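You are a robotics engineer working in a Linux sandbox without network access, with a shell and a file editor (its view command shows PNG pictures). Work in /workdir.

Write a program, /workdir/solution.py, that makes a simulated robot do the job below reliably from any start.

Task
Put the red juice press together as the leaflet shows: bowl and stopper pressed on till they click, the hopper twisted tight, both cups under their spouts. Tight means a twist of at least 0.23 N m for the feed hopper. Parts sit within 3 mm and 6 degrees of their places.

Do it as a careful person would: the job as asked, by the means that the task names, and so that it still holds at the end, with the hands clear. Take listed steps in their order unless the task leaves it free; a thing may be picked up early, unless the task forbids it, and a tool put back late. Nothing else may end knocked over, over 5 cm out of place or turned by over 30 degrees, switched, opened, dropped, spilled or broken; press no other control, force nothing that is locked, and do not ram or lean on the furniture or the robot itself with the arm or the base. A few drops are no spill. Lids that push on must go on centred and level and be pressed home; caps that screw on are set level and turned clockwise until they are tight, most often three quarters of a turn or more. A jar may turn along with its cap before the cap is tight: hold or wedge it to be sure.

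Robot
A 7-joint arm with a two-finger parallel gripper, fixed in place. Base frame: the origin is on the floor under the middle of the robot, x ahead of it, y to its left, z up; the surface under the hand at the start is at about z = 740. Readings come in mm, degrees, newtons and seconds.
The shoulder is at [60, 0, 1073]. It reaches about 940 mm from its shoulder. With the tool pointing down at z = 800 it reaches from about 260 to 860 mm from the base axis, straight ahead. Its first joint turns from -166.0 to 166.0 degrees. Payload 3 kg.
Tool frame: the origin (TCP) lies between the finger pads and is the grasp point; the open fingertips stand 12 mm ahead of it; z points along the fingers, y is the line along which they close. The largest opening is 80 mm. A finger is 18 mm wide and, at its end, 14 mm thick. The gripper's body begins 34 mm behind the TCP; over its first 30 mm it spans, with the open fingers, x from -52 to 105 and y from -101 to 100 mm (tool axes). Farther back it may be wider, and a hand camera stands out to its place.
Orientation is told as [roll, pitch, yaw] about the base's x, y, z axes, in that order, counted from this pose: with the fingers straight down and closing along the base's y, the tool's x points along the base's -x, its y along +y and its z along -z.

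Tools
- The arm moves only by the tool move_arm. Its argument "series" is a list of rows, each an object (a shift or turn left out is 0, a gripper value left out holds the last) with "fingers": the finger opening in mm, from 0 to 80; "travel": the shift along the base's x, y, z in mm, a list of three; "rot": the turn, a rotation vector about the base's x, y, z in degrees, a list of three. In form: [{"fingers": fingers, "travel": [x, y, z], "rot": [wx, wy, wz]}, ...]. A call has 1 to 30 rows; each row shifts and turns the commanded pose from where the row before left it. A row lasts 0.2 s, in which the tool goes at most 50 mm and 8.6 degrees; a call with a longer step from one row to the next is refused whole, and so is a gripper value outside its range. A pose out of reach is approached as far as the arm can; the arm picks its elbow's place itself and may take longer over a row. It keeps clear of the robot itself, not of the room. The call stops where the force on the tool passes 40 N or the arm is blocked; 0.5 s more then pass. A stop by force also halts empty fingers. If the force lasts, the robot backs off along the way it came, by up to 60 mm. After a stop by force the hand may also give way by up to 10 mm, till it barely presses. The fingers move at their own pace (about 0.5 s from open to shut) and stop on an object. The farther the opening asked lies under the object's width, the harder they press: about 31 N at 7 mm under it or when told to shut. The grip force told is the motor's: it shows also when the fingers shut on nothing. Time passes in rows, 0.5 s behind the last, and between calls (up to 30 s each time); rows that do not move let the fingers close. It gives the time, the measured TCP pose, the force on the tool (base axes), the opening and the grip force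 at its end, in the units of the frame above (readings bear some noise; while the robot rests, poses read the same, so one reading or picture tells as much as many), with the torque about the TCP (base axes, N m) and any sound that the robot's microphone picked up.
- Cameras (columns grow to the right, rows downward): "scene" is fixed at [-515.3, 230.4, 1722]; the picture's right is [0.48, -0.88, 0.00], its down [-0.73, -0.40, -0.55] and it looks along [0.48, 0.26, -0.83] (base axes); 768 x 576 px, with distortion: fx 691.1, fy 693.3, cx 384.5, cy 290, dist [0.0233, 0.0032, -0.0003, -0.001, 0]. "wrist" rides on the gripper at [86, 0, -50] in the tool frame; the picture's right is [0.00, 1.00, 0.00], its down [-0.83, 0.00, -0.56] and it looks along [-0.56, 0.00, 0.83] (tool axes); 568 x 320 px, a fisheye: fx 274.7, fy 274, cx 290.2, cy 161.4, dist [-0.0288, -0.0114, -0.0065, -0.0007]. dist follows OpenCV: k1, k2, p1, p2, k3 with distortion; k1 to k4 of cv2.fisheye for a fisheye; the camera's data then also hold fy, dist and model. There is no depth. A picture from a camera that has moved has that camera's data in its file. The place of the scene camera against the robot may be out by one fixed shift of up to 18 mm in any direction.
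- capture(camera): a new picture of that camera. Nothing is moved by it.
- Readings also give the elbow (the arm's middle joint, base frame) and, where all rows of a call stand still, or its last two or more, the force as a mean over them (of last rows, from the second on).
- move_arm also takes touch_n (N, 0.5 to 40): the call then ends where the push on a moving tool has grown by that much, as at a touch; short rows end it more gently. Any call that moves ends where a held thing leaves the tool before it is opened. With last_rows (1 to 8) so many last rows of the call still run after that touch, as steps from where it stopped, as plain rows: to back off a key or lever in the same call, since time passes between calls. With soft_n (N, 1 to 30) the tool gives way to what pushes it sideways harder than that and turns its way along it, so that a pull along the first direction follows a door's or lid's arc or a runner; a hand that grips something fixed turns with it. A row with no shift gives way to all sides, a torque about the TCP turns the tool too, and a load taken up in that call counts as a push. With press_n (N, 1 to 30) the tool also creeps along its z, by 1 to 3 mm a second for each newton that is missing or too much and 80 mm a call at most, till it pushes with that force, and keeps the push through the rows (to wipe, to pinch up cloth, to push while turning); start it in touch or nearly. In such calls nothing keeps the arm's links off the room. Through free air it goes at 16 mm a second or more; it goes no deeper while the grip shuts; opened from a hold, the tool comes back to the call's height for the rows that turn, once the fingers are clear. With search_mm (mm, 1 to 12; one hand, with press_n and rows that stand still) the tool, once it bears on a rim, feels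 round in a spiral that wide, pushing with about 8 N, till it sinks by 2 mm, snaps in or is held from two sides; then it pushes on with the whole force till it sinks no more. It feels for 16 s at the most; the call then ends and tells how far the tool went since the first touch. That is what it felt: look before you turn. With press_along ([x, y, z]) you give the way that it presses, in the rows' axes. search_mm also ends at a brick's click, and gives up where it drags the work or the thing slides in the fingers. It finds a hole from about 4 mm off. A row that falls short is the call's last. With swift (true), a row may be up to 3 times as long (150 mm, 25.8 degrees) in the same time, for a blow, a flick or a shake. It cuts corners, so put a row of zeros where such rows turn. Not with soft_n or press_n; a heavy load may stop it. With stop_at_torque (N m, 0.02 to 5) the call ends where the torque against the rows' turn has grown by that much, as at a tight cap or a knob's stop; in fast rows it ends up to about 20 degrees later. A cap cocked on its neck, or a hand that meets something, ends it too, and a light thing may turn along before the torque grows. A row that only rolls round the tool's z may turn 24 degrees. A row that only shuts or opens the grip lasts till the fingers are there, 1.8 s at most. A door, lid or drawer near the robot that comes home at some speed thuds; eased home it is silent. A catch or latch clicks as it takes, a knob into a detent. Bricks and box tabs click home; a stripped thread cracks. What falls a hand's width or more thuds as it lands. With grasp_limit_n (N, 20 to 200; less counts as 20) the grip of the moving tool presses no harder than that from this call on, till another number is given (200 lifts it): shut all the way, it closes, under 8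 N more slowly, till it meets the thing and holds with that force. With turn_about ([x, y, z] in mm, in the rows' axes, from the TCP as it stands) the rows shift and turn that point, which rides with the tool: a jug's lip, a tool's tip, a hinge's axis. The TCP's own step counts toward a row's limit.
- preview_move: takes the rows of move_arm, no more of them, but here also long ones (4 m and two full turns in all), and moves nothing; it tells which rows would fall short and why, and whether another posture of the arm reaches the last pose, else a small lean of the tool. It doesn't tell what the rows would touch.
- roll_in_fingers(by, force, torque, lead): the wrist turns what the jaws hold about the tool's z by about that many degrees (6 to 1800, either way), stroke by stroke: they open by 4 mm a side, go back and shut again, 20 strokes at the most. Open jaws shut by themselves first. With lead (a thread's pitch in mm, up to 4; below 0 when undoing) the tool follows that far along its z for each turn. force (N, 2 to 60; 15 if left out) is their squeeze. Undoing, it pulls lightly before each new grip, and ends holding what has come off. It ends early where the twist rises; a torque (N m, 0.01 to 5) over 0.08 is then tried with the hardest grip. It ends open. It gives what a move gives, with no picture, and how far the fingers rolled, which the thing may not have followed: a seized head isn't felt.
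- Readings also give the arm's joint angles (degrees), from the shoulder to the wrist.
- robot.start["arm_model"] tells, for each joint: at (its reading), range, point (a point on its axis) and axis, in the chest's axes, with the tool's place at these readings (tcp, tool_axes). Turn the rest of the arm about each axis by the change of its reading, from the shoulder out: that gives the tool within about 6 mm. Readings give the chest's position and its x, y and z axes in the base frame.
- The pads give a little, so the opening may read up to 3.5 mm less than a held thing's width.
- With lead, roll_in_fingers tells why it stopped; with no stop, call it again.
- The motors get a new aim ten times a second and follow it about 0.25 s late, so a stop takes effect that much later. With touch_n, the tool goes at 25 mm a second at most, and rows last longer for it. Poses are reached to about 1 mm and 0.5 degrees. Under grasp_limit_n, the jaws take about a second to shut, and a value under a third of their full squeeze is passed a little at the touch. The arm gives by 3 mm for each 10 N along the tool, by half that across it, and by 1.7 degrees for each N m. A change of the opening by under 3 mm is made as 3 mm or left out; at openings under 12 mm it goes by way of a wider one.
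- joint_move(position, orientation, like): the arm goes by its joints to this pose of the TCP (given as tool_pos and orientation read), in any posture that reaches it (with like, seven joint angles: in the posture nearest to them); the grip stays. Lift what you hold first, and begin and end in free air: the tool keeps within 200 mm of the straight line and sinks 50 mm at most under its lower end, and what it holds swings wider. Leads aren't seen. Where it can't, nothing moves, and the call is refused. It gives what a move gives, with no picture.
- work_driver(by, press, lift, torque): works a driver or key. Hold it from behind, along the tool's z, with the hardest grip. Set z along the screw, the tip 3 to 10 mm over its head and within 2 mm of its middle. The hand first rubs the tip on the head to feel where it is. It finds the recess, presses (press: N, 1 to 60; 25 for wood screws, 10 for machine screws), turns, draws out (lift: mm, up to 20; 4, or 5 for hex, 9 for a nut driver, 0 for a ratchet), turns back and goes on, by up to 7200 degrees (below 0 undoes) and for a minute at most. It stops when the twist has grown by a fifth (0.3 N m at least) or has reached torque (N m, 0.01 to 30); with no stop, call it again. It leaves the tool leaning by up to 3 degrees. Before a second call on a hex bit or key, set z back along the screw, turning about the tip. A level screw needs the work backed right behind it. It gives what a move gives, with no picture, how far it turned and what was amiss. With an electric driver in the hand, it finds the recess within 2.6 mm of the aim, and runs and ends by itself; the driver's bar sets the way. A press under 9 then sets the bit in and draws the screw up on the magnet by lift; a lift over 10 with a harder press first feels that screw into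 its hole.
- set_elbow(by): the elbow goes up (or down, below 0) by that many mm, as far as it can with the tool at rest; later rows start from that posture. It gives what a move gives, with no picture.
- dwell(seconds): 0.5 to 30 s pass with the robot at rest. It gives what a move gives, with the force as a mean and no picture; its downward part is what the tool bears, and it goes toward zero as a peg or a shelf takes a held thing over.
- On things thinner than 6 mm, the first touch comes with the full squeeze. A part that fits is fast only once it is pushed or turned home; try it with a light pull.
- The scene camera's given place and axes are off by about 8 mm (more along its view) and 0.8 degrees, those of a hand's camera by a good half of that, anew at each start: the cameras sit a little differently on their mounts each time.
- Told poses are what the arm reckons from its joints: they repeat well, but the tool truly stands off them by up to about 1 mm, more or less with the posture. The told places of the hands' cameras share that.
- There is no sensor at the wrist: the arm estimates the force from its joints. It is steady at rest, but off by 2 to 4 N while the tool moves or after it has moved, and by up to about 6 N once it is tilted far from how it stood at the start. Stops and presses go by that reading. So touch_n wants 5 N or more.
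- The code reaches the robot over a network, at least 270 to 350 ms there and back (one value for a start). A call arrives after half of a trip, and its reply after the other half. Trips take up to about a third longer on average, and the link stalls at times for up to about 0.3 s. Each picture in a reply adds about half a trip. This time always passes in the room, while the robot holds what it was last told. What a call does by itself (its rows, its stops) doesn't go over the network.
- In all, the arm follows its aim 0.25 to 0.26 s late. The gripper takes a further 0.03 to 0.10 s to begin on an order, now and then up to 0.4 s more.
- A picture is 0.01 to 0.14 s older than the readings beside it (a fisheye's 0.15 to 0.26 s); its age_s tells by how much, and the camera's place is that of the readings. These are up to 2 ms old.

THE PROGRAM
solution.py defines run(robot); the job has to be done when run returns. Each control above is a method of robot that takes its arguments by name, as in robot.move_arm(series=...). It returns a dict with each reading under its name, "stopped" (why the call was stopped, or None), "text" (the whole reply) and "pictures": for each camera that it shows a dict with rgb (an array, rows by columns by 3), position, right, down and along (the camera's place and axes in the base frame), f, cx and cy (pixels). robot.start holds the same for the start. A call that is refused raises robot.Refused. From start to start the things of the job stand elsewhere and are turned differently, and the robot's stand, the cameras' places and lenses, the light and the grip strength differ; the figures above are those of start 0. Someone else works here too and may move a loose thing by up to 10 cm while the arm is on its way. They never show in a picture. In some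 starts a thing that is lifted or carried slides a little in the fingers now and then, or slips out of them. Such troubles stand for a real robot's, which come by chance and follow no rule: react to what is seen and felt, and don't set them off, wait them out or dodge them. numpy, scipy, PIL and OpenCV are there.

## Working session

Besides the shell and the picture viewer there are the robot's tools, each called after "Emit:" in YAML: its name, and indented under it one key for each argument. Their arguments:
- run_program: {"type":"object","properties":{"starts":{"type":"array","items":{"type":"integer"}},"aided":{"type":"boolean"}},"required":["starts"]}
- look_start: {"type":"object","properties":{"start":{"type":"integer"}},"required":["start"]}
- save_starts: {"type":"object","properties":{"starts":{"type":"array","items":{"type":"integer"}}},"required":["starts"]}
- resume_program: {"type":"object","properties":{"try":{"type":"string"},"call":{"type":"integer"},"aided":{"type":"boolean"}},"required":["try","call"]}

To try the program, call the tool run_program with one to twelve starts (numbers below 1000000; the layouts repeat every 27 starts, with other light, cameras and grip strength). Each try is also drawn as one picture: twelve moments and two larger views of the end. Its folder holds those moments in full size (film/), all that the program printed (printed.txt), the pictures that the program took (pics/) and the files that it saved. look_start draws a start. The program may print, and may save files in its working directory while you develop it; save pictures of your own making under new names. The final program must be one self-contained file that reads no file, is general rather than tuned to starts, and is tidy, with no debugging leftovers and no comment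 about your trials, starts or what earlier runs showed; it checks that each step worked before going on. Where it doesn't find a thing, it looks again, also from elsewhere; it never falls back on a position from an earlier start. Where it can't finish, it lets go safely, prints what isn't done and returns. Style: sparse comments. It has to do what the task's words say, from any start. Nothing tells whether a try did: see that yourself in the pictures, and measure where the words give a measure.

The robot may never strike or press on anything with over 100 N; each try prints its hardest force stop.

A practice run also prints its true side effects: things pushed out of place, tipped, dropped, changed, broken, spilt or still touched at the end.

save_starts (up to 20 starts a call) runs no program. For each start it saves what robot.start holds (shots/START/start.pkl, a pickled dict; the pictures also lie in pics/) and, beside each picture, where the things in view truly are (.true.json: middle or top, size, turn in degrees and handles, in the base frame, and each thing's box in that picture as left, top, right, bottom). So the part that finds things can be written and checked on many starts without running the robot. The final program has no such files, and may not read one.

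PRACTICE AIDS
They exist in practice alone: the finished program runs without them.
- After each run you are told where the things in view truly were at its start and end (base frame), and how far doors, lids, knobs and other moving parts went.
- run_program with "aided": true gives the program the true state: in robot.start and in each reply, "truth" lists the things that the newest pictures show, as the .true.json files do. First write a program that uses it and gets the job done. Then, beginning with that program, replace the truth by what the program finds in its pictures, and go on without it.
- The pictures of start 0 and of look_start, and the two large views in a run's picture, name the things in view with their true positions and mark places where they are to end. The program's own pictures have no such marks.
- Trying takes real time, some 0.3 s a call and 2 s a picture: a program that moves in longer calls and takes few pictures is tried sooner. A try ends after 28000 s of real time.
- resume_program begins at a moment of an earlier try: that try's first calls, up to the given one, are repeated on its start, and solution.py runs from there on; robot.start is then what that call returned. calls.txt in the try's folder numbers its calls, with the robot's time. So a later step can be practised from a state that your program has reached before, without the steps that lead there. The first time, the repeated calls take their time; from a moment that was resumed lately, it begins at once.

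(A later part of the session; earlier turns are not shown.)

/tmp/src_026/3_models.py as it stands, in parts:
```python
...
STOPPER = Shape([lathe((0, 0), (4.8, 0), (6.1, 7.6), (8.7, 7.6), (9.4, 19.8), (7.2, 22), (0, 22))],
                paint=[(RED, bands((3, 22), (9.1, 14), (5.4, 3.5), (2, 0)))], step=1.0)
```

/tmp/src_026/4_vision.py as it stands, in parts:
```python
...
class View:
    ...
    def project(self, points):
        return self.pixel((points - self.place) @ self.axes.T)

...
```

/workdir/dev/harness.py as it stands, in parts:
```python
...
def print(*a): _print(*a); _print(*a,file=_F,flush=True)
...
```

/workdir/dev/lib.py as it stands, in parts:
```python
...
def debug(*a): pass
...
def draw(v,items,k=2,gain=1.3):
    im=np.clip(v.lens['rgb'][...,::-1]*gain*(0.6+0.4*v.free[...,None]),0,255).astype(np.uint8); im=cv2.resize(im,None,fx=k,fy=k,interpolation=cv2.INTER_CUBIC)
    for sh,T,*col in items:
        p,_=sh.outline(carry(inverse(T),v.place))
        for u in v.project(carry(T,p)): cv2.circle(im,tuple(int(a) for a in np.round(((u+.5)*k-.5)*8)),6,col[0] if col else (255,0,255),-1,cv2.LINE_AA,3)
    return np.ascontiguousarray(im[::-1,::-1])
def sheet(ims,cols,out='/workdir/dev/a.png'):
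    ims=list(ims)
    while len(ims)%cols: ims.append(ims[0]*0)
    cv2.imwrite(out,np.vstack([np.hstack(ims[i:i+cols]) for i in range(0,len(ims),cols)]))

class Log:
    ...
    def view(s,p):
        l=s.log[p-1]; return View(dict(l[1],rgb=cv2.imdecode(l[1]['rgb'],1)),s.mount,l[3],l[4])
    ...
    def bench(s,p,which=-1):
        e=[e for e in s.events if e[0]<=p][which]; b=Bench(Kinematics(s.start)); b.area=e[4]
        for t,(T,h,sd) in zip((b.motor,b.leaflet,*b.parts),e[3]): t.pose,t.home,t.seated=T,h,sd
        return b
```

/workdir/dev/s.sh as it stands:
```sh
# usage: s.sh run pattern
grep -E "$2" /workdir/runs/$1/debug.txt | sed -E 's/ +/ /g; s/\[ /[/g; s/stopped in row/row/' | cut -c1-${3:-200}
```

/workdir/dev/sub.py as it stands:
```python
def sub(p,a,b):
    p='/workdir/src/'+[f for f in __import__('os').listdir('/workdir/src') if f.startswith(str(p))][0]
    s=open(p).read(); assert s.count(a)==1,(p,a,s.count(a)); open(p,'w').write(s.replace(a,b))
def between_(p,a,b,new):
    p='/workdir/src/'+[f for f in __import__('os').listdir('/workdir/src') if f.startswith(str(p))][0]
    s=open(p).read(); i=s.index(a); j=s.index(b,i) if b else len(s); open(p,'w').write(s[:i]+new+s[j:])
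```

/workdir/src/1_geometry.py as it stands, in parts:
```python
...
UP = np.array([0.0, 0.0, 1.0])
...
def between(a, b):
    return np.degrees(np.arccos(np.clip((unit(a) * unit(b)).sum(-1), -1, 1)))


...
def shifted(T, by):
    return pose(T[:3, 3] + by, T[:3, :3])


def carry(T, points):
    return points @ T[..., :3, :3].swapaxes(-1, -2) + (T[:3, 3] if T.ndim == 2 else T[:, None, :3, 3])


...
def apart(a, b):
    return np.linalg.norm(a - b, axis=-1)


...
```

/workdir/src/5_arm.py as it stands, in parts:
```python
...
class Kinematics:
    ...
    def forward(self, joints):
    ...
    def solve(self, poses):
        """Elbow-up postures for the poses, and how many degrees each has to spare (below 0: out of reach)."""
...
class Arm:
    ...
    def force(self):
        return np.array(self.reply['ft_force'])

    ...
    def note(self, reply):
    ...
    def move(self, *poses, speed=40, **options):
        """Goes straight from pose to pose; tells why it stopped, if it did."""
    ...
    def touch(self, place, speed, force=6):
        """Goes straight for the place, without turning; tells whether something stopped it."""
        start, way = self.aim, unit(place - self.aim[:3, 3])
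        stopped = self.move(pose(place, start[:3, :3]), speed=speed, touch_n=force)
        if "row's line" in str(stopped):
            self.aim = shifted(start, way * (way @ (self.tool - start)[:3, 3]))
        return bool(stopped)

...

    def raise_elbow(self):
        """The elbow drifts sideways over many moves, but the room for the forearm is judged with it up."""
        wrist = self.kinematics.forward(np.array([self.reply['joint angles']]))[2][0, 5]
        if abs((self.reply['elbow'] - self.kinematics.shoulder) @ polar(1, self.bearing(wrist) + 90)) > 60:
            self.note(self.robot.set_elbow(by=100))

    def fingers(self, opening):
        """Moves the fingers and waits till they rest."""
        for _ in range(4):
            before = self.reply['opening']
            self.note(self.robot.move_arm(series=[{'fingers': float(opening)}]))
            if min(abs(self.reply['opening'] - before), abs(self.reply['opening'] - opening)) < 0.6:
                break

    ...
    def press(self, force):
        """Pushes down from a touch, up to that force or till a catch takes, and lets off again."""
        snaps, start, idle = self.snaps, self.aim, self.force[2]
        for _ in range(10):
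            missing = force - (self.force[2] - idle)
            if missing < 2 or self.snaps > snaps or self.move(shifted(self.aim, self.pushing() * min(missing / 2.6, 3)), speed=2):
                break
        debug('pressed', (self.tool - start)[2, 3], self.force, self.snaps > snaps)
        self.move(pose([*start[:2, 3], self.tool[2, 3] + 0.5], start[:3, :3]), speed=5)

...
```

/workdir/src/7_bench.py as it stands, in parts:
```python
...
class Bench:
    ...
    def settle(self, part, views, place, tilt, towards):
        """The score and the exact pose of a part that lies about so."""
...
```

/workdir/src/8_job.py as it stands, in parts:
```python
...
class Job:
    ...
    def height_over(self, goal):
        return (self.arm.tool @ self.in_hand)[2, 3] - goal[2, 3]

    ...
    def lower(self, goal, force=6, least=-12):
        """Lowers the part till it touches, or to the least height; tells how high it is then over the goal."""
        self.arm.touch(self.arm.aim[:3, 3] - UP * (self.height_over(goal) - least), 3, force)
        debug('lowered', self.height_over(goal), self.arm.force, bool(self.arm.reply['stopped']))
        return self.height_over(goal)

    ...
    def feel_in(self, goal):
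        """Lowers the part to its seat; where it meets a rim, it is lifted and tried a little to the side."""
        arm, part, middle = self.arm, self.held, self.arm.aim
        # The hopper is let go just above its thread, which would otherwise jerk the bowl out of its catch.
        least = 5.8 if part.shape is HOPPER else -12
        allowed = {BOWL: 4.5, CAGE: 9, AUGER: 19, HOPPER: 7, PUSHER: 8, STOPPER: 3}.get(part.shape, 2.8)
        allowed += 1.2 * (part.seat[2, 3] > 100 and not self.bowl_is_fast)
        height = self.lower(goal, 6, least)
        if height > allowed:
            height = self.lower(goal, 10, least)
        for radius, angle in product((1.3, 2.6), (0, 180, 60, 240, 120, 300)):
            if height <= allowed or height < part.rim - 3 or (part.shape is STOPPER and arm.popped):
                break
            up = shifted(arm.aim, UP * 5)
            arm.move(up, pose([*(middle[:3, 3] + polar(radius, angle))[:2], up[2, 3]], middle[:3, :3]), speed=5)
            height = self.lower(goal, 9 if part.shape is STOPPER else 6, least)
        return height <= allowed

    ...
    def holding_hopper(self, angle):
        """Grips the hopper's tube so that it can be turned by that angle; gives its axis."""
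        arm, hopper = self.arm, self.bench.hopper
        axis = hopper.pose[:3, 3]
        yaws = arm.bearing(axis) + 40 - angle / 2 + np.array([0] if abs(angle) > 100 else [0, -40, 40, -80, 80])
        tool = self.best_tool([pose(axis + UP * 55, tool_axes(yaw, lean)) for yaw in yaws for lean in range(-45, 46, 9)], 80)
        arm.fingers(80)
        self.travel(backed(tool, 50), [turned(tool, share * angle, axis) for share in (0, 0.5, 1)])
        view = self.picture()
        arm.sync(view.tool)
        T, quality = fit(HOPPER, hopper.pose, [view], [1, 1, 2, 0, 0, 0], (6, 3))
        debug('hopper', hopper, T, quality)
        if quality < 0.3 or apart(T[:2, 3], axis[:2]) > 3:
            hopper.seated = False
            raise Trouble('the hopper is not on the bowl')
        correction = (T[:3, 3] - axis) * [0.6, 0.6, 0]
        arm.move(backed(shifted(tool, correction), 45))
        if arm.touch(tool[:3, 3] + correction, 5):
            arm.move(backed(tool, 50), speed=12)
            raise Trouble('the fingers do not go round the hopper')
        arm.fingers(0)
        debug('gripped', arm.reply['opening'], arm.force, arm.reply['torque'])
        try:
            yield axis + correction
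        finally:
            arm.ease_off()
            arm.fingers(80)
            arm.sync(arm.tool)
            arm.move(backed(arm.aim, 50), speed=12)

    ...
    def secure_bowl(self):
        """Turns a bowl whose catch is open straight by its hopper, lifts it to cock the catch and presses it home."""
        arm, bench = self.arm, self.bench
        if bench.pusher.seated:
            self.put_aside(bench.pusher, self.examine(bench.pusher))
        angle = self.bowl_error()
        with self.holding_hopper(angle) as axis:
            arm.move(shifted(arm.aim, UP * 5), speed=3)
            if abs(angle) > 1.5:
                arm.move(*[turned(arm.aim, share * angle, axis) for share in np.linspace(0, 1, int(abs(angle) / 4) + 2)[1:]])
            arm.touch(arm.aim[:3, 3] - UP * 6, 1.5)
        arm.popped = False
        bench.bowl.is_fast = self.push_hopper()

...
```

```bash
cd /workdir; sh dev/s.sh 035_start54 "STOP|HEARD|SLIDE|POSTURE|ELBOW|joint_move|slipped|on press" 150 | cut -c1-150| sed -E 's/<\[[^]]*\] \[[^]]*\]//' | head -70
```

```text
 ELBOW [100.0, -15.3, -28.9, 148.2, 9.2, 43.2, -87.4] 10
 ELBOW [0.6, 20.3, 114.6, 154.8, -10.0, 42.6, 63.1] 47
 ELBOW [4.6, 22.8, 108.3, 155.0, -36.3, 38.3, -98.3] 51
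 ELBOW [71.1, 7.8, 51.1, 138.9, -7.9, 50.4, -174.0] 55
 ELBOW [24.0, 28.8, 91.1, 153.3, -45.7, 42.9, 34.9] 60
 ELBOW [-8.7, 13.4, 104.9, 145.3, -14.8, 43.3, 47.8] 72
 ELBOW [87.8, 18.5, 6.1, 112.6, -2.1, 62.8, -178.4] 88
 [89 p24 158s c30] on press juice cup  err[-0.5 -0.4 -2.2] tilt 0/0> 0.55 0.25
 [89 p24 158s c30] on press juice cup  err[-0.5 -0.4 -2.2] tilt 0/0> 0.55 0.18
 ELBOW [65.8, 15.8, -27.3, 133.3, 13.4, 33.3, 57.7] 102
 [129 p33 226s c34] on press pulp cup  err[-0. -0.3 -2.3] tilt 0/0> 0.63 0.26
 [129 p33 226s c34] on press pulp cup  err[-0.1 -0.3 -2.4] tilt 0/0> 0.63 0.18
 ELBOW [101.6, 27.8, 24.0, 114.0, -22.2, 27.9, 15.0] 132
 ELBOW [106.0, 36.1, 21.6, 93.2, -15.4, 53.7, -22.4] 136
 HEARD snap 160
 [172 p42 297s c43] on press bowl  err[-0.2 -0.2 -1.7] tilt 0/0 yaw 0.1> 0.49 0.26
 [172 p42 297s c44] on press bowl  err[-0.2 -0.2 -1.7] tilt 0/0 yaw 0.1> 0.49 0.18
 ELBOW [53.3, 14.4, 71.7, 140.5, -23.4, 37.0, -46.5] 178
 ELBOW [64.8, 21.9, 63.2, 136.9, -33.1, 37.8, -56.6] 186
 ELBOW [-40.7, 7.7, 131.6, 125.4, -6.7, 59.9, -115.6] 198
 ELBOW [-69.3, 18.5, 156.6, 156.8, -14.9, 27.0, 10.2] 211
 [215 p51 378s c50] on press wiper cage  err[-0.1 0.2 -1.6] tilt 0/0> 0.61 0.28
 [215 p51 378s c50] on press wiper cage  err[-0.1 0.2 -1.6] tilt 0/0> 0.61 0.20
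 ELBOW [-98.6, -24.9, 148.8, 114.7, 18.0, 45.0, 81.0] 218
 ELBOW [-108.2, -18.0, 156.6, 122.5, 10.8, 41.3, -7.5] 222
 ELBOW [-101.1, -24.3, 151.0, 114.7, -3.7, 44.8, -83.9] 226
 ELBOW [-115.2, -27.2, 163.3, 115.2, 11.6, 39.2, 41.0] 231
 ELBOW [-54.8, 21.5, 140.9, 155.8, -26.1, 29.4, 18.3] 254
 [258 p60 455s c56] on press strainer  err[0. 0. -2.] tilt 0/0> 0.51 0.24
 [258 p60 455s c56] on press strainer  err[-0. -3.7 2.2] tilt 8/0> 0.35 0.09
 ELBOW [-94.6, -20.3, 151.8, 120.2, 11.1, 56.5, -187.7] 261
 ELBOW [-43.7, -9.6, 107.1, 143.0, 16.2, 35.3, 82.2] 268
 SLIDE auger 282 [1.5 -3.8 82.6] tilt 0 z 784.0
 STOP row 3: the held thing left the tool; the commanded pose is now the measured one 282
auger: it slipped out of the fingers
 ELBOW [-90.4, 29.6, 147.4, 156.3, -20.4, 51.0, 15.4] 293
 STOP row 3: the torque grew by the amount asked; the commanded pose is now the measu 325
 ELBOW [-63.1, 20.3, 150.1, 156.2, -19.5, 28.9, 13.7] 335
 [339 p78 598s c76] on press auger  err[0.8 0.4 -2. ] tilt 1/0> 0.32 0.09
 [339 p78 598s c76] on press auger  err[0.9 0.8 -1.6] tilt 2/0> 0.33 0.07
 ELBOW [-96.3, -32.7, 152.6, 108.8, 27.0, 29.8, -17.7] 342
 ELBOW [-99.9, -41.6, 151.2, 87.7, 22.8, 56.5, -12.5] 346
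 ELBOW [-103.2, -32.3, 162.8, 105.6, 1.7, 32.0, 34.5] 350
 ELBOW [-61.9, 24.9, 149.8, 153.9, -21.1, 35.8, 15.0] 379
 [383 p87 664s c81] on press hopper  err[-0.1 -0.3 -2.4] tilt 0/0> 0.73 0.57
 [383 p87 664s c81] on press hopper  err[-0. -0.3 -2.4] tilt 0/0> 0.73 0.40
 HEARD pop 390
 ELBOW [-52.0, -13.6, 135.2, 114.1, 11.3, 56.8, -161.8] 399
 ELBOW [-68.1, 17.2, 157.9, 144.6, -8.2, 51.5, 6.3] 406
 ELBOW [-53.7, 19.6, 143.6, 144.3, -14.1, 52.5, 10.9] 441
 ELBOW [-57.1, -12.4, 140.5, 114.4, 9.7, 56.1, -160.8] 448
 ELBOW [-58.1, 18.5, 148.0, 144.4, -12.3, 52.1, 9.4] 481
 STOP row 2: the force on the tool passed its limit at 40 N (the readings are from af 509
 ELBOW [-57.9, 18.7, 147.7, 144.5, -12.5, 52.0, 9.6] 517
 STOP row 2: the force on the tool passed its limit at 40 N (the readings are from af 546
 ELBOW [-73.8, 16.5, 163.5, 144.5, -5.9, 51.5, 4.7] 554
 HEARD snap 583
 STOP row 14: the torque grew by the amount asked; the commanded pose is now the meas 594
 STOP row 25: the torque grew by the amount asked; the commanded pose is now the meas 595
 STOP row 4: the torque grew by the amount asked; the commanded pose is now the measu 596
 ELBOW [-88.2, -34.6, 151.6, 97.6, 16.6, 66.5, -190.4] 603
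 ELBOW [-75.8, -19.1, 139.6, 124.5, 18.8, 42.2, -106.6] 607
 ELBOW [-77.1, -17.2, 147.7, 124.9, 13.8, 41.1, 83.9] 611
 ELBOW [-82.9, -23.6, 149.2, 123.1, 25.5, 40.6, -131.7] 616
 ELBOW [-63.3, 25.6, 151.5, 153.4, -19.7, 36.8, 14.0] 638
 [642 p123 1086s c100] on press pusher  err[0.6 -0.2 -2. ] tilt 0/0> 0.47 0.16
 [642 p123 1086s c100] on press pusher  err[-1. 1.1 -1.6] tilt 3/0> 0.39 0.10
 ELBOW [85.9, 20.2, 24.6, 123.2, -33.4, 43.6, -62.7] 646
 ELBOW [82.0, 27.2, 27.7, 114.7, -18.5, 52.3, -179.3] 658
 STOP row 4: the held thing left the tool; the commanded pose is now the measured one 666
```

```bash
cd /workdir; grep -n "verify pusher" runs/035_start71/debug.txt | head -2 | cut -c1-60; awk '/verify pusher/{f=1} f' runs/035_start71/debug.txt | sed -E 's/ +/ /g; s/\[ /[/g' | grep -v -E "check motor|\] aim|before grasp|\] grasp" | cut -c1-170 | head -90
```

```text
150:  [379 p88 672s c73] verify pusher <[ 457.  -391.3  926.
219:  [543 p114 945s c94] verify pusher <[ 465.1 -385.2  929
 [379 p88 672s c73] verify pusher <[457. -391.3 926.3] [-0.2 -0.1 136.2] err[-0.1 -0.4 -1.7] tilt 0/0> 0.13 True
 ELBOW [-46.9, 42.0, 20.5, 91.0, -36.0, 47.6, -95.8] 388
 [389 p91 686s c76] locate stopper <[667.3 -377.9 732.8] [0. 0. -0.1] err[-0.7 -0.9 -7.2] tilt 0/180> 0.57
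 [389 p91 686s c79] plan 19 0.00 15.00 <[668.2 -378.1 755.2] [164.9 3.9 14.5]> <[536.6 -382.3 877.6] [166.2 3.6 14.6]>
 [396 p92 705s c79] gripped 37.80 [-0.5 1. 1.9]
stopper: the grasp did not take
 [408 p95 722s c81] locate stopper <[667.3 -377.6 731.9] [0. 0. 0.] err[-0.7 -0.6 -8.1] tilt 0/180> 0.57
 [408 p95 722s c84] plan 19 0.00 15.00 <[668. -378.2 754.3] [135. 10.6 10.6]> <[536.6 -382.3 877.6] [166.2 3.6 14.6]>
 [417 p96 746s c84] gripped 17.10 [-0.3 0.5 -0.8]
 [418 p97 746s c84] as seen stopper <[667.6 -378.2 734.1] [0.2 0.1 0.2] err[0.6 -1.3 -6.9] tilt 0/179> 0.27 [0.52 0.05 0.53]
 ELBOW [-67.5, 29.5, 36.1, 97.2, -22.6, 74.6, -190.2] 423
 [425 p98 757s c84] inspect stopper <[536.1 -382.5 888.1] [0.2 0.1 31.4] err[0.1 -0.6 -5.9] tilt 0/179> 0.21 0.23 [-0.04 -0.08 -0.32]
 [425 p98 757s c84] motor <[456. -391.1 738.4] [0. -0. 136.4] err[-1.4 -0.5 -1.6] tilt 0/0 yaw 0.4> 0.39 [-0.25 -0.35 0.17]
 [427 p98 762s c84] lowered 3.35 [-0.3 0.5 1.6] True
 [428 p98 763s c84] lowered 3.15 [-0.6 0.6 1.2] True
 [430 p98 766s c84] lowered 3.05 [-0.6 1.3 1. ] True
 [432 p98 770s c84] lowered 3.05 [-0.5 0.3 1.2] True
 [434 p98 773s c84] lowered 3.35 [-1.2 0.7 1.6] True
 [436 p98 776s c84] lowered 3.25 [0.1 0.3 1. ] True
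 [438 p98 780s c84] lowered 3.35 [-0.6 -0.2 2. ] True
 [440 p98 783s c84] lowered 3.25 [-0.6 -0.1 1.2] True
 [442 p98 786s c84] lowered 3.45 [0. 0. 1.] True
 [444 p98 789s c84] lowered 3.35 [-0.3 0.5 1.3] True
 [446 p98 793s c84] lowered 3.15 [-1.2 1.7 -0.5] True
 [448 p98 796s c84] lowered 3.15 [-1.9 1.3 1.2] True
 [450 p98 800s c84] lowered 3.25 [-1.1 1.3 1.1] True
 [452 p98 803s c84] lowered 3.15 [-0.6 -0.2 0.4] True
 [458 p99 811s c85] inspect stopper <[535.2 -382.4 888.2] [0.1 0.1 30.9] err[0.2 -0.4 -5.8] tilt 0/179> 0.19 0.21 [-0.01 -0.01 -0.3 ]
 [458 p99 811s c85] motor <[455.9 -391.1 738.4] [0. -0. 136.3] err[-1.5 -0.6 -1.6] tilt 0/0 yaw 0.3> 0.39 [-0.35 -0.35 0.17]
 [460 p99 816s c85] lowered 3.18 [-0.9 0.9 1. ] True
 [461 p99 817s c85] lowered 3.08 [-0.7 1.2 1.7] True
 [463 p99 820s c85] lowered 3.18 [-1.1 0.9 0.9] True
 [465 p99 823s c85] lowered 3.28 [-0.4 0.5 2.2] True
 [467 p99 826s c85] lowered 3.08 [-1.2 1.1 1.1] True
 [469 p99 830s c85] lowered 2.88 [-1.3 0.7 1.6] True
 [476 p99 838s c85] pressed -0.80 [-4.7 3.6 33.8] False
 [477 p99 840s c85] inserted stopper <[535.1 -383.1 857.8] [-0.3 -0.1 31.3] err[1.1 -1. -7.2] tilt 0/178> 2.58
 [491 p102 862s c86] on press stopper <[533.6 -382.9 855.7] [-0.6 -0.7 136.3] err[-0.6 -1. -8.3] tilt 1/180> 0.50 0.38
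 [491 p102 862s c86] on press stopper <[533.9 -382.9 855.7] [-2.6 -1.8 136.2] err[-0.6 -1. -8.3] tilt 2/180> 0.52 0.28
 [491 p102 862s c86] verify stopper <[533.6 -382.9 855.7] [-0.6 -0.7 136.3] err[-0.6 -1. -8.3] tilt 1/180> 0.38 False
 [502 p105 882s c88] on press stopper <[533.5 -383. 855.5] [-0.5 -0.6 136.3] err[-0.6 -1. -8.5] tilt 1/180> 0.52 0.38
 [502 p105 882s c88] on press stopper <[533.7 -383. 855.5] [-1.8 -1.2 136.3] err[-0.6 -1.1 -8.5] tilt 2/180> 0.53 0.27
 [502 p105 882s c88] verify stopper <[533.5 -383. 855.5] [-0.5 -0.6 136.3] err[-0.6 -1. -8.5] tilt 1/180> 0.38 False
 [502 p105 882s c90] plan 19 0.00 20.00 <[534.5 -383.4 877.8] [166.4 5. 18.9]> <[536.9 -382.6 877.3] [166.3 4.7 19.4]>
 [511 p106 898s c90] gripped 18.00 [0.7 3.9 0.3]
 [512 p107 898s c90] as seen stopper <[534.4 -381.4 854.8] [-0.5 0.3 136.1] err[-0.7 -0.3 -12.2] tilt 0/171> 0.30 [0.43 -0.28 0.18]
 HEARD pop 513
 [518 p108 906s c90] inspect stopper <[533.4 -382.2 886. ] [0.5 0. 135.9] err[-0.5 -0.2 -11. ] tilt 0/170> 0.18 0.30 [0. -0.03 0.97]
 [518 p108 906s c90] motor <[454.1 -389.8 737.9] [0. -0. 135.5] err[-2.9 0.4 -2.1] tilt 0/0 yaw -0.5> 0.31 [-2.1 1.27 -0.15]
 [520 p108 911s c91] lowered -1.15 [1.8 0.1 0.9] True
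 [520 p108 911s c91] inserted stopper <[540.1 -382. 853.9] [-0.9 -0. 136.6] err[-1. 0. -11.1] tilt 1/171> -1.15
 [534 p111 934s c92] on press stopper <[535.9 -381.9 853.2] [0. 0. 136.2] err[-6.1 -1.9 -9.8] tilt 0/162> 0.12 0.02
 [534 p111 934s c92] on press stopper <[534.9 -379.1 855.7] [29.3 7.1 134.5] err[-2.8 0.3 -8.2] tilt 24/162> 0.42 0.21
 [534 p111 934s c92] verify stopper <[534.9 -379.1 855.7] [29.3 7.1 134.5] err[-2.8 0.3 -8.2] tilt 24/162> 0.21 False
 [543 p114 945s c94] on press pusher <[457.1 -391.2 926.9] [0.1 -1. 136.2] err[-12. -8.7 -4.1] tilt 1/4> 0.12 0.01
 [543 p114 945s c94] on press pusher <[465.1 -385.2 929.5] [3.7 4.9 135.9] err[-1. -0.5 -1.6] tilt 5/4> 0.43 0.10
 [543 p114 945s c94] verify pusher <[465.1 -385.2 929.5] [3.7 4.9 135.9] err[-1. -0.5 -1.6] tilt 5/4> 0.10 False
 [543 p114 945s c94] plan 73 0.00 0.00 <[470.6 -381.9 1006.3] [-59. -2.5 4.1]> <[263.9 -475.4 825. ] [-165. 0. -0.]>
 [551 p115 961s c95] gripped 27.00 [0.1 0.4 0.9]
 [552 p116 961s c95] as seen pusher <[469.2 -383.2 929.8] [0.2 0.2 136.2] err[1.3 0.9 -1.2] tilt 0/4> 0.35 [-0.09 0.17 0.51]
 [558 p117 975s c95] inspect pusher <[263.5 -475. 778.2] [0. -0.1 30. ] err[-0.6 -2. -0.8] tilt 0/4> 0.31 0.32 [0.09 0.27 -0.01]
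 [560 p117 980s c95] lowered 0.22 [-0.6 0.1 1.7] True
 [576 p121 1005s c97] bowl bowl <[456.8 -390.9 836.8] [0. -0. 146.8] err[-9.2 -2.7 -4.2] tilt 0/4 yaw 11.8>
 [581 p122 1015s c97] hopper hopper <[455.4 -390.1 909.8] [0. -0. 136.1] err[-12.6 -6.1 -5.2] tilt 0/4> 0.16
bowl: the hopper is not on the bowl
 [590 p125 1031s c99] on press hopper <[457.9 -389.4 909.1] [-0.4 -1.3 136.1] err[-10.5 -6. -5.9] tilt 1/4> 0.15 0.03
 [590 p125 1031s c99] on press hopper <[464.7 -385.9 913.6] [3.3 4.6 136. ] err[-0.9 -0.4 -1.5] tilt 4/4> 0.65 0.29
 [590 p125 1031s c99] verify hopper <[464.7 -385.9 913.6] [3.3 4.6 136. ] err[-0.9 -0.4 -1.5] tilt 4/4> 0.29 False
 [590 p125 1031s c100] plan 54 0.00 0.00 <[468.2 -383.7 967.4] [136.1 -2.4 3.8]> <[456.6 -390.7 964.5] [136.1 0. 0. ]>
 [600 p126 1053s c100] gripped 48.70 [0.3 1.2 0.4]
 [601 p127 1053s c100] as seen hopper <[464.7 -386.6 913.7] [3.2 4.8 136.1] err[-0.9 -0.9 -1.4] tilt 5/4> 0.68 [0.61 0.12 0.54]
hopper: it slipped out of the fingers
 [614 p130 1074s c101] on press hopper <[456.2 -391.2 911.2] [-0. 0. 136.1] err[-0.8 -0.2 -1.8] tilt 0/0> 0.64 0.41
 [614 p130 1074s c101] on press hopper <[456.2 -391.2 911.2] [-0. 0. 136.1] err[-0.8 -0.2 -1.8] tilt 0/0> 0.64 0.29
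 [614 p130 1074s c101] verify hopper <[456.2 -391.2 911.2] [-0. 0. 136.1] err[-0.8 -0.2 -1.8] tilt 0/0> 0.41 True
 [625 p133 1092s c104] locate pusher <[262.3 -471.2 747.1] [-0. -0. -0.] err[-0.7 -0.2 -0.9] tilt 0/0> 0.36
 [625 p133 1092s c105] plan 73 0.00 0.00 <[262.3 -471.2 824.1] [30. -0. -0.]> <[456.5 -391.2 1003.6] [-133.9 0. 0. ]>
 [633 p134 1105s c105] gripped 26.70 [0.4 1. 0.6]
 [634 p135 1105s c105] as seen pusher <[262.6 -471.2 747. ] [0. 0.2 -0.1] err[-1.3 -0.2 -1. ] tilt 0/0> 0.59 [-0.14 0.42 -0.27]
 [640 p136 1118s c106] inspect pusher <[455.4 -391.3 1009.3] [0.1 0.1 -164.3] err[-0.7 -0.3 -1.7] tilt 0/0> 0.54 0.60 [0.42 0.35 -0.38]
 [640 p136 1118s c106] motor <[456.9 -390.8 738.6] [0. -0. 135.9] err[-0.3 -0.4 -1.4] tilt 0/0 yaw -0.1> 0.31 [0.42 0.32 0. ]
 [642 p136 1126s c106] lowered 0.58 [1.5 -0.2 1.5] True
 [642 p136 1126s c106] inserted pusher <[456.7 -390.7 927.2] [0.2 0.1 -164.3] err[-0.4 0.2 -1.8] tilt 0/0> 0.58
 [653 p139 1139s c107] on press pusher <[456.5 -391.4 927.3] [-0.3 0.2 136.1] err[-0.6 -0.2 -1.7] tilt 0/0> 0.43 0.13
 [653 p139 1139s c107] on press pusher <[456.5 -391.5 927.4] [-0.3 0.3 136.1] err[-0.6 -0.3 -1.6] tilt 0/0> 0.43 0.09
 [653 p139 1139s c107] verify pusher <[456.5 -391.4 927.3] [-0.3 0.2 136.1] err[-0.6 -0.2 -1.7] tilt 0/0> 0.13 True
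 [665 p142 1162s c109] on press stopper <[535.6 -384.7 856.7] [-0.3 -0.2 136.1] err[13.5 1.3 -7.3] tilt 0/148> 0.20 0.02
 [665 p142 1162s c109] on press stopper <[528.3 -385.3 856.8] [-22.2 -14. 133.7] err[2.4 0. -7.9] tilt 21/148> 0.43 0.14
 [665 p142 1162s c109] verify stopper <[528.3 -385.3 856.8] [-22.2 -14. 133.7] err[2.4 0. -7.9] tilt 21/148> 0.14 False
stopper: the hand cannot take it where it is
```

```bash
cd /workdir; awk '/verify auger/{f=1} /verify pusher/{f=0} f' runs/035_start54/debug.txt | sed -E 's/ +/ /g; s/\[ /[/g' | grep -v -E "check motor|\] aim|before grasp|\] grasp|ELBOW|on press" | cut -c1-190 | head -60; grep -h -E "calibrated" runs/035*/debug.txt runs/026*/debug.txt| sed -E 's/ +/ /g; s/\[ /[/g' | cut -c1-190;  sh dev/s.sh 035_start54 "check motor" 130 | sed -n '1p;2p;3p;5p;9p'
```

```text
 [339 p78 598s c76] verify auger <[65. 515.9 849. ] [0.1 -1.1 140.9] err[0.8 0.4 -2. ] tilt 1/0> 0.09 True
 [351 p81 614s c79] locate hopper <[457.2 614.6 746.1] [-7.4 0.2 -0. ] err[0.3 -0.6 -2.2] tilt 7/8> 0.49
 [351 p81 614s c79] plan 54 0.00 5.00 <[457.4 621.6 799.7] [45.2 -3.9 -3.3]> <[64.9 514.9 964.2] [105.4 4.8 1.3]>
 [360 p82 629s c80] gripped 48.20 [0. -0.1 0.7]
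 [361 p83 629s c80] as seen hopper <[457. 614.2 746.6] [-7.5 0.1 0.1] err[0.1 -0.9 -1.7] tilt 7/8> 0.71 [-0.19 0.05 -0.04]
 [367 p84 640s c80] inspect hopper <[65. 514.7 945.5] [0.3 0.1 60.5] err[0.1 -1.4 -1.5] tilt 0/0> 0.77 0.77 [0.03 0.13 0.03]
 [367 p84 640s c80] motor <[64.5 514.1 738.2] [-0. -0. 0.3] err[-0.3 -0.9 -1.8] tilt 0/0 yaw 0.3> 0.55 [-0.39 -0.79 0.06]
 [369 p84 644s c80] lowered 7.72 [-0.4 -0.7 3.9] False
 [370 p84 645s c80] lowered 3.02 [-2. -5.1 0. ] False
 [370 p84 645s c80] inserted hopper <[65.4 514.7 913.2] [-0. -0.3 60.5] err[0.2 -0.4 -1.8] tilt 0/0> 3.02
 [383 p87 664s c81] verify hopper <[65. 514.8 912.6] [0. -0. 0.5] err[-0.1 -0.3 -2.4] tilt 0/0> 0.57 True
 [387 p88 668s c82] hopper hopper <[66.1 515. 913.6] [-0. -0. 0.5] err[1.1 -0. -1.4] tilt 0/0> 0.77
 HEARD pop 390
 [391 p88 675s c82] gripped 48.80 [-0.1 -1.1 1.1] [0.29, 0.11, -0.05]
 [392 p88 682s c82] twisted <[65.2 515.2 962.4] [131.5 0. 0.3]> [-0.7 -2.3 7.8] [0.23, 0.07, 0.09] None
 [410 p92 708s c83] bowl bowl <[65. 514.4 835.4] [-0. -0. -0.4] err[-0.1 0.4 -2.6] tilt 0/0 yaw -0.4>
 [415 p93 717s c84] hopper hopper <[65.4 514.1 910.5] [-0. -0. 0.5] err[0.4 -0.9 -1.5] tilt 0/0> 0.72
 [419 p93 724s c84] gripped 48.80 [-0.9 -1.1 1.1] [0.16, -0.01, 0.05]
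 [433 p93 747s c84] pressed -1.61 [-0.2 -7.1 33.9] False
 [449 p97 767s c86] bowl bowl <[64.8 515. 835.2] [-0. 0. -0.6] err[0.7 -0. -2.8] tilt 0/0 yaw -0.6>
 [454 p98 776s c86] hopper hopper <[65. 514.6 910.5] [-0. 0. 0.4] err[1. -0.4 -1.5] tilt 0/0> 0.72
 [458 p98 783s c86] gripped 48.80 [0.8 -0.2 1.2] [0.2, 0.3, 0.02]
 [473 p98 807s c86] pressed -1.60 [0.2 -3.8 32.5] False
 [488 p102 826s c88] bowl bowl <[65.1 515. 835.3] [-0. 0. -0.5] err[0.9 -0. -2.7] tilt 0/0 yaw -0.5>
 [493 p103 834s c88] hopper hopper <[65.2 514.8 910.6] [-0. 0. 0.5] err[1.2 -1.2 -1.4] tilt 0/0> 0.72
 [497 p103 842s c88] gripped 48.80 [-0.1 -1.3 0.2] [0.36, 0.04, -0.07]
 STOP stopped in row 2: the force on the tool passed its limit at 40 N (the readings are from af 509
 [509 p103 862s c89] pressed -1.50 [-0.6 -0.3 1.3] False
 [524 p107 880s c90] bowl bowl <[65. 515. 835.6] [-0. 0. -0.3] err[0.9 -0. -2.4] tilt 0/0 yaw -0.3>
 [529 p108 889s c91] hopper hopper <[64.9 514.8 910.5] [-0. 0. 0.5] err[0.9 -1.2 -1.5] tilt 0/0> 0.72
 [533 p108 897s c91] gripped 48.80 [0.3 -1. 1.3] [0.15, 0.14, -0.07]
 STOP stopped in row 2: the force on the tool passed its limit at 40 N (the readings are from af 546
 [546 p108 918s c91] pressed -1.40 [0.6 -1.3 1.1] False
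 [561 p112 936s c93] bowl bowl <[64.6 515. 835.5] [-0. 0. -0.3] err[0.6 0. -2.5] tilt 0/0 yaw -0.3>
 [566 p113 946s c93] hopper hopper <[64.9 514.7 910.6] [-0. 0. 0.5] err[0.9 -1.3 -1.4] tilt 0/0> 0.71
 [570 p113 953s c93] gripped 48.80 [-1.4 -0.8 1.5] [0.27, -0.04, 0.04]
 HEARD snap 583
 [583 p113 974s c93] pressed -1.31 [-1.1 -2.9 20.6] True
 [589 p114 985s c94] hopper hopper <[65.3 515.1 910.8] [-0. 0. 0.5] err[0.3 0.1 -1.2] tilt 0/0> 0.80
 [593 p114 992s c94] gripped 48.00 [-0.8 -0.9 1.6] [0.28, 0.03, -0.09]
 STOP stopped in row 14: the torque grew by the amount asked; the commanded pose is now the meas 594
 [594 p114 998s c94] twisted <[65.5 515.4 965.1] [-155.5 0. -0.1]> [-1.1 -0.6 2.1] [0.07, -0.18, -0.23] stopped in row 14: the torque 
 STOP stopped in row 25: the torque grew by the amount asked; the commanded pose is now the meas 595
 [595 p114 1006s c94] twisted <[65.5 515.3 964.9] [-163.3 0. -0.1]> [-0.4 -1.2 1.6] [0.26, 0.02, -0.11] stopped in row 25: the torque 
 STOP stopped in row 4: the torque grew by the amount asked; the commanded pose is now the measu 596
 [596 p114 1008s c94] twisted <[65.5 515.3 964.9] [-163.3 0. -0.1]> [0.7 -2. 2.1] [0.32, 0.07, -0.11] stopped in row 4: the torque g
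 [612 p117 1032s c97] locate pusher <[273.4 516. 746.8] [-0. -0. -0.] err[0.4 -0. -1.2] tilt 0/0> 0.46
 [612 p117 1032s c97] plan 73 0.00 5.00 <[273.8 516. 823.8] [180. 0. 5.]> <[64.7 514.5 1002.7] [60.5 4.4 -2.5]>
 [621 p118 1051s c98] gripped 27.00 [0. -1.6 2.3]
 [622 p119 1051s c98] as seen pusher <[273.4 515.7 746.6] [0.1 0. -0.1] err[0.5 -0.4 -1.4] tilt 0/0> 0.70 [-0.72 -0.15 0.38]
 [628 p120 1062s c98] inspect pusher <[64.3 514.6 1008.7] [-0.1 0.3 -119.4] err[-0.6 -1.5 -1.3] tilt 0/0> 0.52 0.58 [-0.12 -0.41 -0.69]
 [628 p120 1062s c98] motor <[64.5 514.4 737.8] [-0. 0. 0.5] err[-0.3 -0.6 -2.2] tilt 0/0 yaw -0.5> 0.36 [-0.39 -0.39 0.08]
 [630 p120 1070s c98] lowered 0.88 [0.1 -1.7 0.5] True
 [630 p120 1070s c98] inserted pusher <[65.1 515.3 926.6] [-0.2 -0.2 -119.9] err[0.1 -0.6 -1.4] tilt 0/0> 0.88
 [44 p15 60s c10] calibrated <[64.7 514.7 738.3] [-0. -0. 0.5] err[-0.1 -0.3 -1.7] tilt 0/0 yaw 0.5> 0.72 [-0.58 0.15 -7.53 -0.06 0.47 -0.34]
 [44 p15 58s c10] calibrated <[510.5 616. 739.1] [0. 0. -139.2] err[-0.1 0.4 -0.9] tilt 0/0 yaw -0.2> 0.67 [-2.24 3.46 -7.24 -0.27 -0.23 0.13]
 [43 p15 55s c11] calibrated <[456.1 -390.9 738.7] [0. -0. 136.3] err[-1.2 -0.4 -1.3] tilt 0/0 yaw 0.3> 0.68 [5.37 -1.57 -3.51 0.22 -0.29 -0.21]
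 [43 p15 58s c7] calibrated <[434.3 442.8 740.1] [-0. -0. 135.4] err[0.3 0. 0.1] tilt 0/0 yaw 0.4> 0.64 [1.75 -1.29 7.46 -0.26 0.63 0.6 ]
 [43 p15 52s c7] calibrated <[423.6 599.5 741.1] [0. -0. -41.6] err[-0.4 -0.7 1.1] tilt 0/0 yaw 0.4> 0.67 [-2.93 -0.46 -13.05 0.23 0.54 -0.32]
 [43 p15 51s c7] calibrated <[552.1 -419.7 741.3] [-0. 0. -135.3] err[-0.9 0.4 1.3] tilt 0/0 yaw -0.3> 0.68 [-2.56 0.08 4.99 0.26 0.38 0.23]
 [43 p15 52s c7] calibrated <[627.6 181.6 738.7] [0. -0. -87.] err[1.6 -0.8 -1.3] tilt 0/0 yaw -0.0> 0.67 [1.76 -2.2 -5.35 -0.53 -0.44 0.32]
 [89 p24 158s c29] check motor <[64.7 514.7 738.1] [-0. -0. 0.5] err[-0.1 -0.3 -1.9] tilt 0/0 yaw 0.5> 0.60
 [129 p33 226s c34] check motor <[64.8 514.6 738.2] [-0. -0. 0.4] err[0. -0.4 -1.8] tilt 0/0 yaw 0.4> 0.56
 [172 p42 297s c42] check motor <[64.8 514.8 738. ] [-0. -0. 0.4] err[0. -0.2 -2. ] tilt 0/0 yaw 0.4> 0.49
 [258 p60 455s c55] check motor <[65. 514.7 738.2] [-0. -0. 0.4] err[0.1 -0.3 -1.8] tilt 0/0 yaw 0.4> 0.45
 [449 p97 767s c85] check motor <[65.1 514.8 737.9] [-0. 0. 0.4] err[0.3 -0.2 -2.1] tilt 0/0 yaw -0.6> 0.48
```

```bash
cd /workdir; cat > solution.py <<'E'
import numpy as np
def run(robot):
    def mv(d,n=1,f=None,**k):
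        row={'travel':list(np.array(d,float)/n)}
        if f is not None: row['fingers']=f
        r=robot.move_arm(series=[row]*n,**k)
        t=[x for x in (r.get('truth') or []) if 'bowl' in x['name'] or 'hopper' in x['name']]
        print(d,f,r['tool_pos'],r['ft_force'],r['opening'],r['grasp_force'],r.get('heard'),str(r['stopped'])[:30],[(x['centre'],x['tilt']) for x in t]); return r
    print(robot.start['orientation'],robot.start['ft_force'])
    for f in (56,52,49,46,43,0): mv([0,0,0],1,f)
    for i in range(7): mv([0,0,2])
    for i in range(7): mv([0,0,-2])
E
```

```text
(no output)
```

Emit:
resume_program:
  try: "035_start54"
  call: 389
  aided: true

```text
start 54: the program ran to its end; ended at 696 s after 20 calls; force stops 0; side effects: jc hopper is still touched; picture: runs/036_start54/film.png
truly, at the start (base frame, mm): juicer motor middle [65.0, 488.0, 804.0], turned 0.0 degrees; juice cup middle [-143.0, 318.0, 784.0], turned -90.0 degrees; pulp cup middle [472.0, 318.0, 784.0], turned 161.0 degrees; wiper cage middle [-259.0, 378.0, 782.0], turned 67.0 degrees; strainer basket middle [460.0, 453.0, 785.0], turned -175.0 degrees; auger middle [308.0, 397.0, 784.0], turned 94.0 degrees; pusher middle [273.0, 516.0, 788.0], turned -91.0 degrees; juicing bowl middle [-344.0, 583.0, 789.0], turned 87.0 degrees; feed hopper middle [457.0, 620.0, 785.0], turned -53.0 degrees; spout stopper middle [-109.0, 535.0, 759.0], turned 116.0 degrees; white draining board middle [374.0, 447.0, 744.0], turned -2.0 degrees
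truly, at the end (base frame, mm): juicer motor middle [65.0, 488.0, 804.0], turned 0.0 degrees; juice cup middle [-2.0, 433.0, 788.0], turned -150.0 degrees; pulp cup middle [133.0, 434.0, 788.0], turned -19.0 degrees; pusher middle [273.0, 516.0, 788.0], turned -91.0 degrees; juicing bowl middle [65.0, 503.0, 879.0], turned 0.0 degrees; feed hopper middle [65.0, 515.0, 951.0], turned 7.0 degrees; spout stopper middle [-109.0, 535.0, 759.0], turned 116.0 degrees; juicer leaflet middle [-114.0, 779.0, 873.0], turned -4.0 degrees; white draining board middle [374.0, 447.0, 744.0], turned -2.0 degrees; teal draining board middle [-252.0, 472.0, 744.0], turned -4.0 degrees
None [([65.0, 504.0, 879.0], 0), ([65.0, 515.0, 952.0], 0)]
[0, 0, 0] 52 [65.4, 514.8, 965.0] [-0.2, -1.7, -0.2] 52.0 0.0 None None [([65.0, 504.0, 879.0], 0), ([65.0, 515.0, 952.0], 0)]
[0, 0, 0] 49 [65.2, 515.1, 965.0] [-0.9, 1.3, 1.3] 49.2 0.9 None None [([65.0, 504.0, 879.0], 0), ([65.0, 515.0, 952.0], 0)]
[0, 0, 0] 46 [65.1, 515.2, 965.0] [0.0, -0.3, 1.4] 49.0 13.4 None None [([65.0, 504.0, 879.0], 0), ([65.0, 515.0, 952.0], 0)]
[0, 0, 0] 43 [65.1, 515.2, 965.0] [0.1, -0.4, 1.4] 48.8 26.9 None None [([65.0, 504.0, 879.0], 0), ([65.0, 515.0, 952.0], 0)]
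[0, 0, 0] 0 [65.1, 515.2, 965.0] [0.3, -0.5, 1.4] 48.8 34.1 None None [([65.0, 504.0, 879.0], 0), ([65.0, 515.0, 952.0], 0)]
[0, 0, 2] None [65.2, 515.3, 966.5] [0.7, -0.7, -0.6] 48.8 33.8 None None [([65.0, 504.0, 879.0], 0), ([65.0, 515.0, 954.0], 0)]
[0, 0, 2] None [64.7, 515.1, 968.6] [1.3, -2.3, -1.0] 48.8 33.8 None None [([65.0, 504.0, 879.0], 0), ([65.0, 515.0, 955.0], 0)]
[0, 0, 2] None [65.1, 514.9, 970.8] [-0.2, -2.0, -0.3] 48.8 33.6 None None [([65.0, 504.0, 879.0], 0), ([65.0, 515.0, 957.0], 0)]
[0, 0, 2] None [65.1, 514.9, 972.7] [-1.2, -0.1, -0.3] 48.8 33.9 None None [([65.0, 504.0, 879.0], 0), ([65.0, 515.0, 960.0], 0)]
[0, 0, 2] None [65.3, 514.7, 974.8] [0.6, -2.1, 0.2] 48.8 33.5 None None [([65.0, 504.0, 879.0], 0), ([65.0, 515.0, 962.0], 0)]
[0, 0, 2] None [65.3, 514.6, 976.6] [0.5, -1.5, 0.3] 48.8 33.5 None None [([65.0, 504.0, 879.0], 0), ([65.0, 515.0, 963.0], 0)]
[0, 0, 2] None [65.1, 514.7, 978.9] [-1.1, -1.7, 0.0] 48.8 33.8 None None [([65.0, 504.0, 879.0], 0), ([65.0, 515.0, 965.0], 0)]
[0, 0, -2] None [65.5, 514.6, 977.3] [0.2, -1.6, -0.8] 48.8 33.6 None None [([65.0, 504.0, 879.0], 0), ([65.0, 515.0, 964.0], 0)]
[0, 0, -2] None [65.2, 514.5, 975.1] [-0.4, -0.9, -0.9] 48.8 34.5 None None [([65.0, 504.0, 879.0], 0), ([65.0, 515.0, 962.0], 0)]
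[0, 0, -2] None [65.3, 514.5, 973.3] [-1.0, -2.1, -1.4] 48.8 33.7 None None [([65.0, 504.0, 879.0], 0), ([65.0, 514.0, 960.0], 0)]
[0, 0, -2] None [65.3, 514.5, 970.8] [0.8, -0.9, 0.1] 48.8 33.9 None None [([65.0, 504.0, 879.0], 0), ([65.0, 514.0, 957.0], 0)]
[0, 0, -2] None [65.3, 514.7, 968.9] [0.1, -1.0, 0.0] 48.8 33.6 None None [([65.0, 504.0, 879.0], 0), ([65.0, 515.0, 955.0], 0)]
[0, 0, -2] None [65.0, 514.8, 967.0] [0.2, -0.6, 0.3] 48.8 33.8 None None [([65.0, 504.0, 879.0], 0), ([65.0, 515.0, 954.0], 0)]
[0, 0, -2] None [65.1, 514.8, 964.7] [-1.9, 0.0, -1.6] 48.8 34.2 pop None [([65.0, 503.0, 879.0], 0), ([65.0, 515.0, 952.0], 0)]
```

```bash
cd /workdir; cat > solution.py <<'E'
import numpy as np
def run(robot):
    def mv(d,n=1,f=None,**k):
        row={'travel':list(np.array(d,float)/n)}
        if f is not None: row['fingers']=f
        r=robot.move_arm(series=[row]*n,**k)
        t=[x for x in (r.get('truth') or []) if 'bowl' in x['name'] or 'hopper' in x['name']]
        print(d,r['tool_pos'],r['ft_force'],r.get('heard'),str(r['stopped'])[:10],[(x['centre'],x['tilt']) for x in t]); return r
    print(robot.start['tool_pos'],robot.start['ft_force'])
    mv([0,0,5],2)
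    for i in range(2): mv([0,0,2])
    for i in range(9):
        if mv([0,0,-2]).get('heard'): break
E
```

```text
(no output)
```

Emit:
resume_program:
  try: "035_start54"
  call: 419
  aided: true

```text
start 54: the program ran to its end; ended at 737 s after 12 calls; force stops 0; side effects: jc hopper is still touched; picture: runs/037_start54/film.png
truly, at the start (base frame, mm): juicer motor middle [65.0, 488.0, 804.0], turned 0.0 degrees; juice cup middle [-143.0, 318.0, 784.0], turned -90.0 degrees; pulp cup middle [472.0, 318.0, 784.0], turned 161.0 degrees; wiper cage middle [-259.0, 378.0, 782.0], turned 67.0 degrees; strainer basket middle [460.0, 453.0, 785.0], turned -175.0 degrees; auger middle [308.0, 397.0, 784.0], turned 94.0 degrees; pusher middle [273.0, 516.0, 788.0], turned -91.0 degrees; juicing bowl middle [-344.0, 583.0, 789.0], turned 87.0 degrees; feed hopper middle [457.0, 620.0, 785.0], turned -53.0 degrees; spout stopper middle [-109.0, 535.0, 759.0], turned 116.0 degrees; white draining board middle [374.0, 447.0, 744.0], turned -2.0 degrees
truly, at the end (base frame, mm): juicer motor middle [65.0, 488.0, 804.0], turned 1.0 degrees; juice cup middle [-2.0, 433.0, 788.0], turned -150.0 degrees; pulp cup middle [133.0, 434.0, 788.0], turned -19.0 degrees; pusher middle [273.0, 516.0, 788.0], turned -91.0 degrees; juicing bowl middle [65.0, 505.0, 879.0], turned -1.0 degrees; feed hopper middle [65.0, 516.0, 949.0], turned -71.0 degrees; spout stopper middle [-109.0, 535.0, 759.0], turned 116.0 degrees; juicer leaflet middle [-114.0, 779.0, 873.0], turned -4.0 degrees; white draining board middle [374.0, 447.0, 744.0], turned -2.0 degrees; teal draining board middle [-252.0, 472.0, 744.0], turned -4.0 degrees
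[65.8, 514.2, 964.9] [-0.9, -1.1, 1.1]
[0, 0, 5] [65.1, 514.1, 967.5] [-0.2, -2.4, -6.2] None None [([64.0, 503.0, 882.0], 0), ([64.0, 515.0, 951.0], 0)]
[0, 0, 2] [65.3, 513.9, 970.3] [0.4, -1.9, -5.7] None None [([64.0, 503.0, 885.0], 0), ([64.0, 515.0, 954.0], 0)]
[0, 0, 2] [65.5, 513.9, 972.6] [0.5, -1.1, -5.6] None None [([64.0, 503.0, 887.0], 0), ([64.0, 515.0, 957.0], 0)]
[0, 0, -2] [65.4, 513.7, 970.6] [1.0, -0.7, -5.4] None None [([64.0, 503.0, 885.0], 0), ([64.0, 515.0, 955.0], 0)]
[0, 0, -2] [65.7, 514.1, 968.4] [-0.3, -2.2, -5.4] None None [([65.0, 503.0, 883.0], 0), ([65.0, 515.0, 952.0], 0)]
[0, 0, -2] [65.7, 514.1, 966.6] [-0.3, -1.3, -5.6] None None [([65.0, 503.0, 881.0], 0), ([65.0, 515.0, 951.0], 0)]
[0, 0, -2] [65.6, 514.3, 966.3] [-0.2, -2.0, 0.2] None None [([65.0, 503.0, 881.0], 0), ([65.0, 515.0, 950.0], 0)]
[0, 0, -2] [65.6, 514.4, 966.2] [-0.3, -2.5, 5.3] None None [([65.0, 503.0, 880.0], 0), ([65.0, 515.0, 950.0], 0)]
[0, 0, -2] [65.6, 514.6, 966.1] [-0.2, -3.9, 10.6] None None [([65.0, 504.0, 880.0], 0), ([65.0, 515.0, 950.0], 0)]
[0, 0, -2] [65.6, 515.3, 965.9] [-0.1, -4.7, 14.8] None None [([65.0, 504.0, 880.0], 0), ([65.0, 516.0, 950.0], 0)]
[0, 0, -2] [65.7, 515.7, 965.6] [-1.5, -3.0, 19.4] None None [([65.0, 504.0, 880.0], 0), ([65.0, 517.0, 950.0], 0)]
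[0, 0, -2] [65.4, 515.7, 964.6] [-0.3, -5.9, 20.4] None None [([65.0, 505.0, 879.0], 0), ([65.0, 516.0, 949.0], 0)]
```

```bash
cd /workdir; cat > /tmp/e3.py <<'E'
exec(open('/workdir/dev/sub.py').read())
between_(5,"    def raise_elbow(self):","    def fingers(self",'''    def raise_elbow(self):
        """The elbow drifts sideways over many moves, but the room for the forearm is judged with it up."""
        joints = np.array([self.reply['joint angles'], self.kinematics.solve(self.aim[None])[0][0]])
        elbows = self.kinematics.forward(joints)[2][:, 3]
        # With the upper arm near the vertical, this would turn the shoulder half round.
        if apart(*elbows) > 60 and joints[:, 1].min() > 15:
            self.note(self.robot.set_elbow(by=100))

''')
sub(5,"missing = force - (self.force[2] - idle)","missing = min(force + idle, 35) - self.force[2]")
sub(8,"self.arm.touch(self.arm.aim[:3, 3] - UP * (self.height_over(goal) - least), 3, force)",
      "self.arm.touch(self.arm.aim[:3, 3] - UP * ((self.arm.aim @ self.in_hand - goal)[2, 3] - least), 3, force)")
sub(8,'''        if height > allowed:
            height = self.lower(goal, 10, least)''','''        if height > allowed and arm.reply['stopped']:
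            height = self.lower(goal, 10, least)''')
sub(8,'''        arm.fingers(0)
        debug('gripped', arm.reply['opening'], arm.force, arm.reply['torque'])''','''        # Fingers that shut at full speed knock the bowl out of its catch.
        for opening in (56, 52, 49, 46, 0):
            arm.fingers(opening)
        debug('gripped', arm.reply['opening'], arm.force, arm.reply['torque'])''')
sub(8,"arm.move(shifted(arm.aim, UP * 5), speed=3)","arm.move(shifted(arm.aim, UP * 9), speed=3)")
sub(8,"arm.touch(arm.aim[:3, 3] - UP * 6, 1.5)","arm.touch(arm.aim[:3, 3] - UP * 10, 1.5, 9)")
E
python /tmp/e3.py; cat > dev/t20.py <<'E'
exec(open('/workdir/dev/lib.py').read())
L=Log('035_start71'); b=L.bench(88); part=b.parts[-1]; views=[L.view(p) for p in (89,90,91)]
c=np.array([668,-377,745.])
for st in ((0,0),(180,0),(90,0)):
    s,T=b.settle(part,views,c,*st); print(st,s,T[:3,3],between(T[:3,2],UP),carry(T,part.shape.skin)[:,2].min())
s,T=b.settle(part,views,c,180,0)
ims=[]
for v in views:
    uv=v.project(c); im=draw(v,[(STOPPER,T)],k=6,gain=1.6)[::-1,::-1]; x,y=np.int32(uv*6); ims.append(np.ascontiguousarray(im[y-200:y+200,x-200:x+200][::-1,::-1]))
sheet(ims,3)
E
python dev/t20.py
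```

```text
(0, 0) 0.5657927996840568 [ 667.34 -377.89  732.79] 0.00011459347208369784 732.7856596235999
(180, 0) 0.5163637995415759 [ 667.1  -377.36  761.54] 179.9998854065279 739.5379059291162
(90, 0) 0.12472699588728257 [ 653.15 -374.78  746.27] 83.0865276730331 738.6946359363279
```

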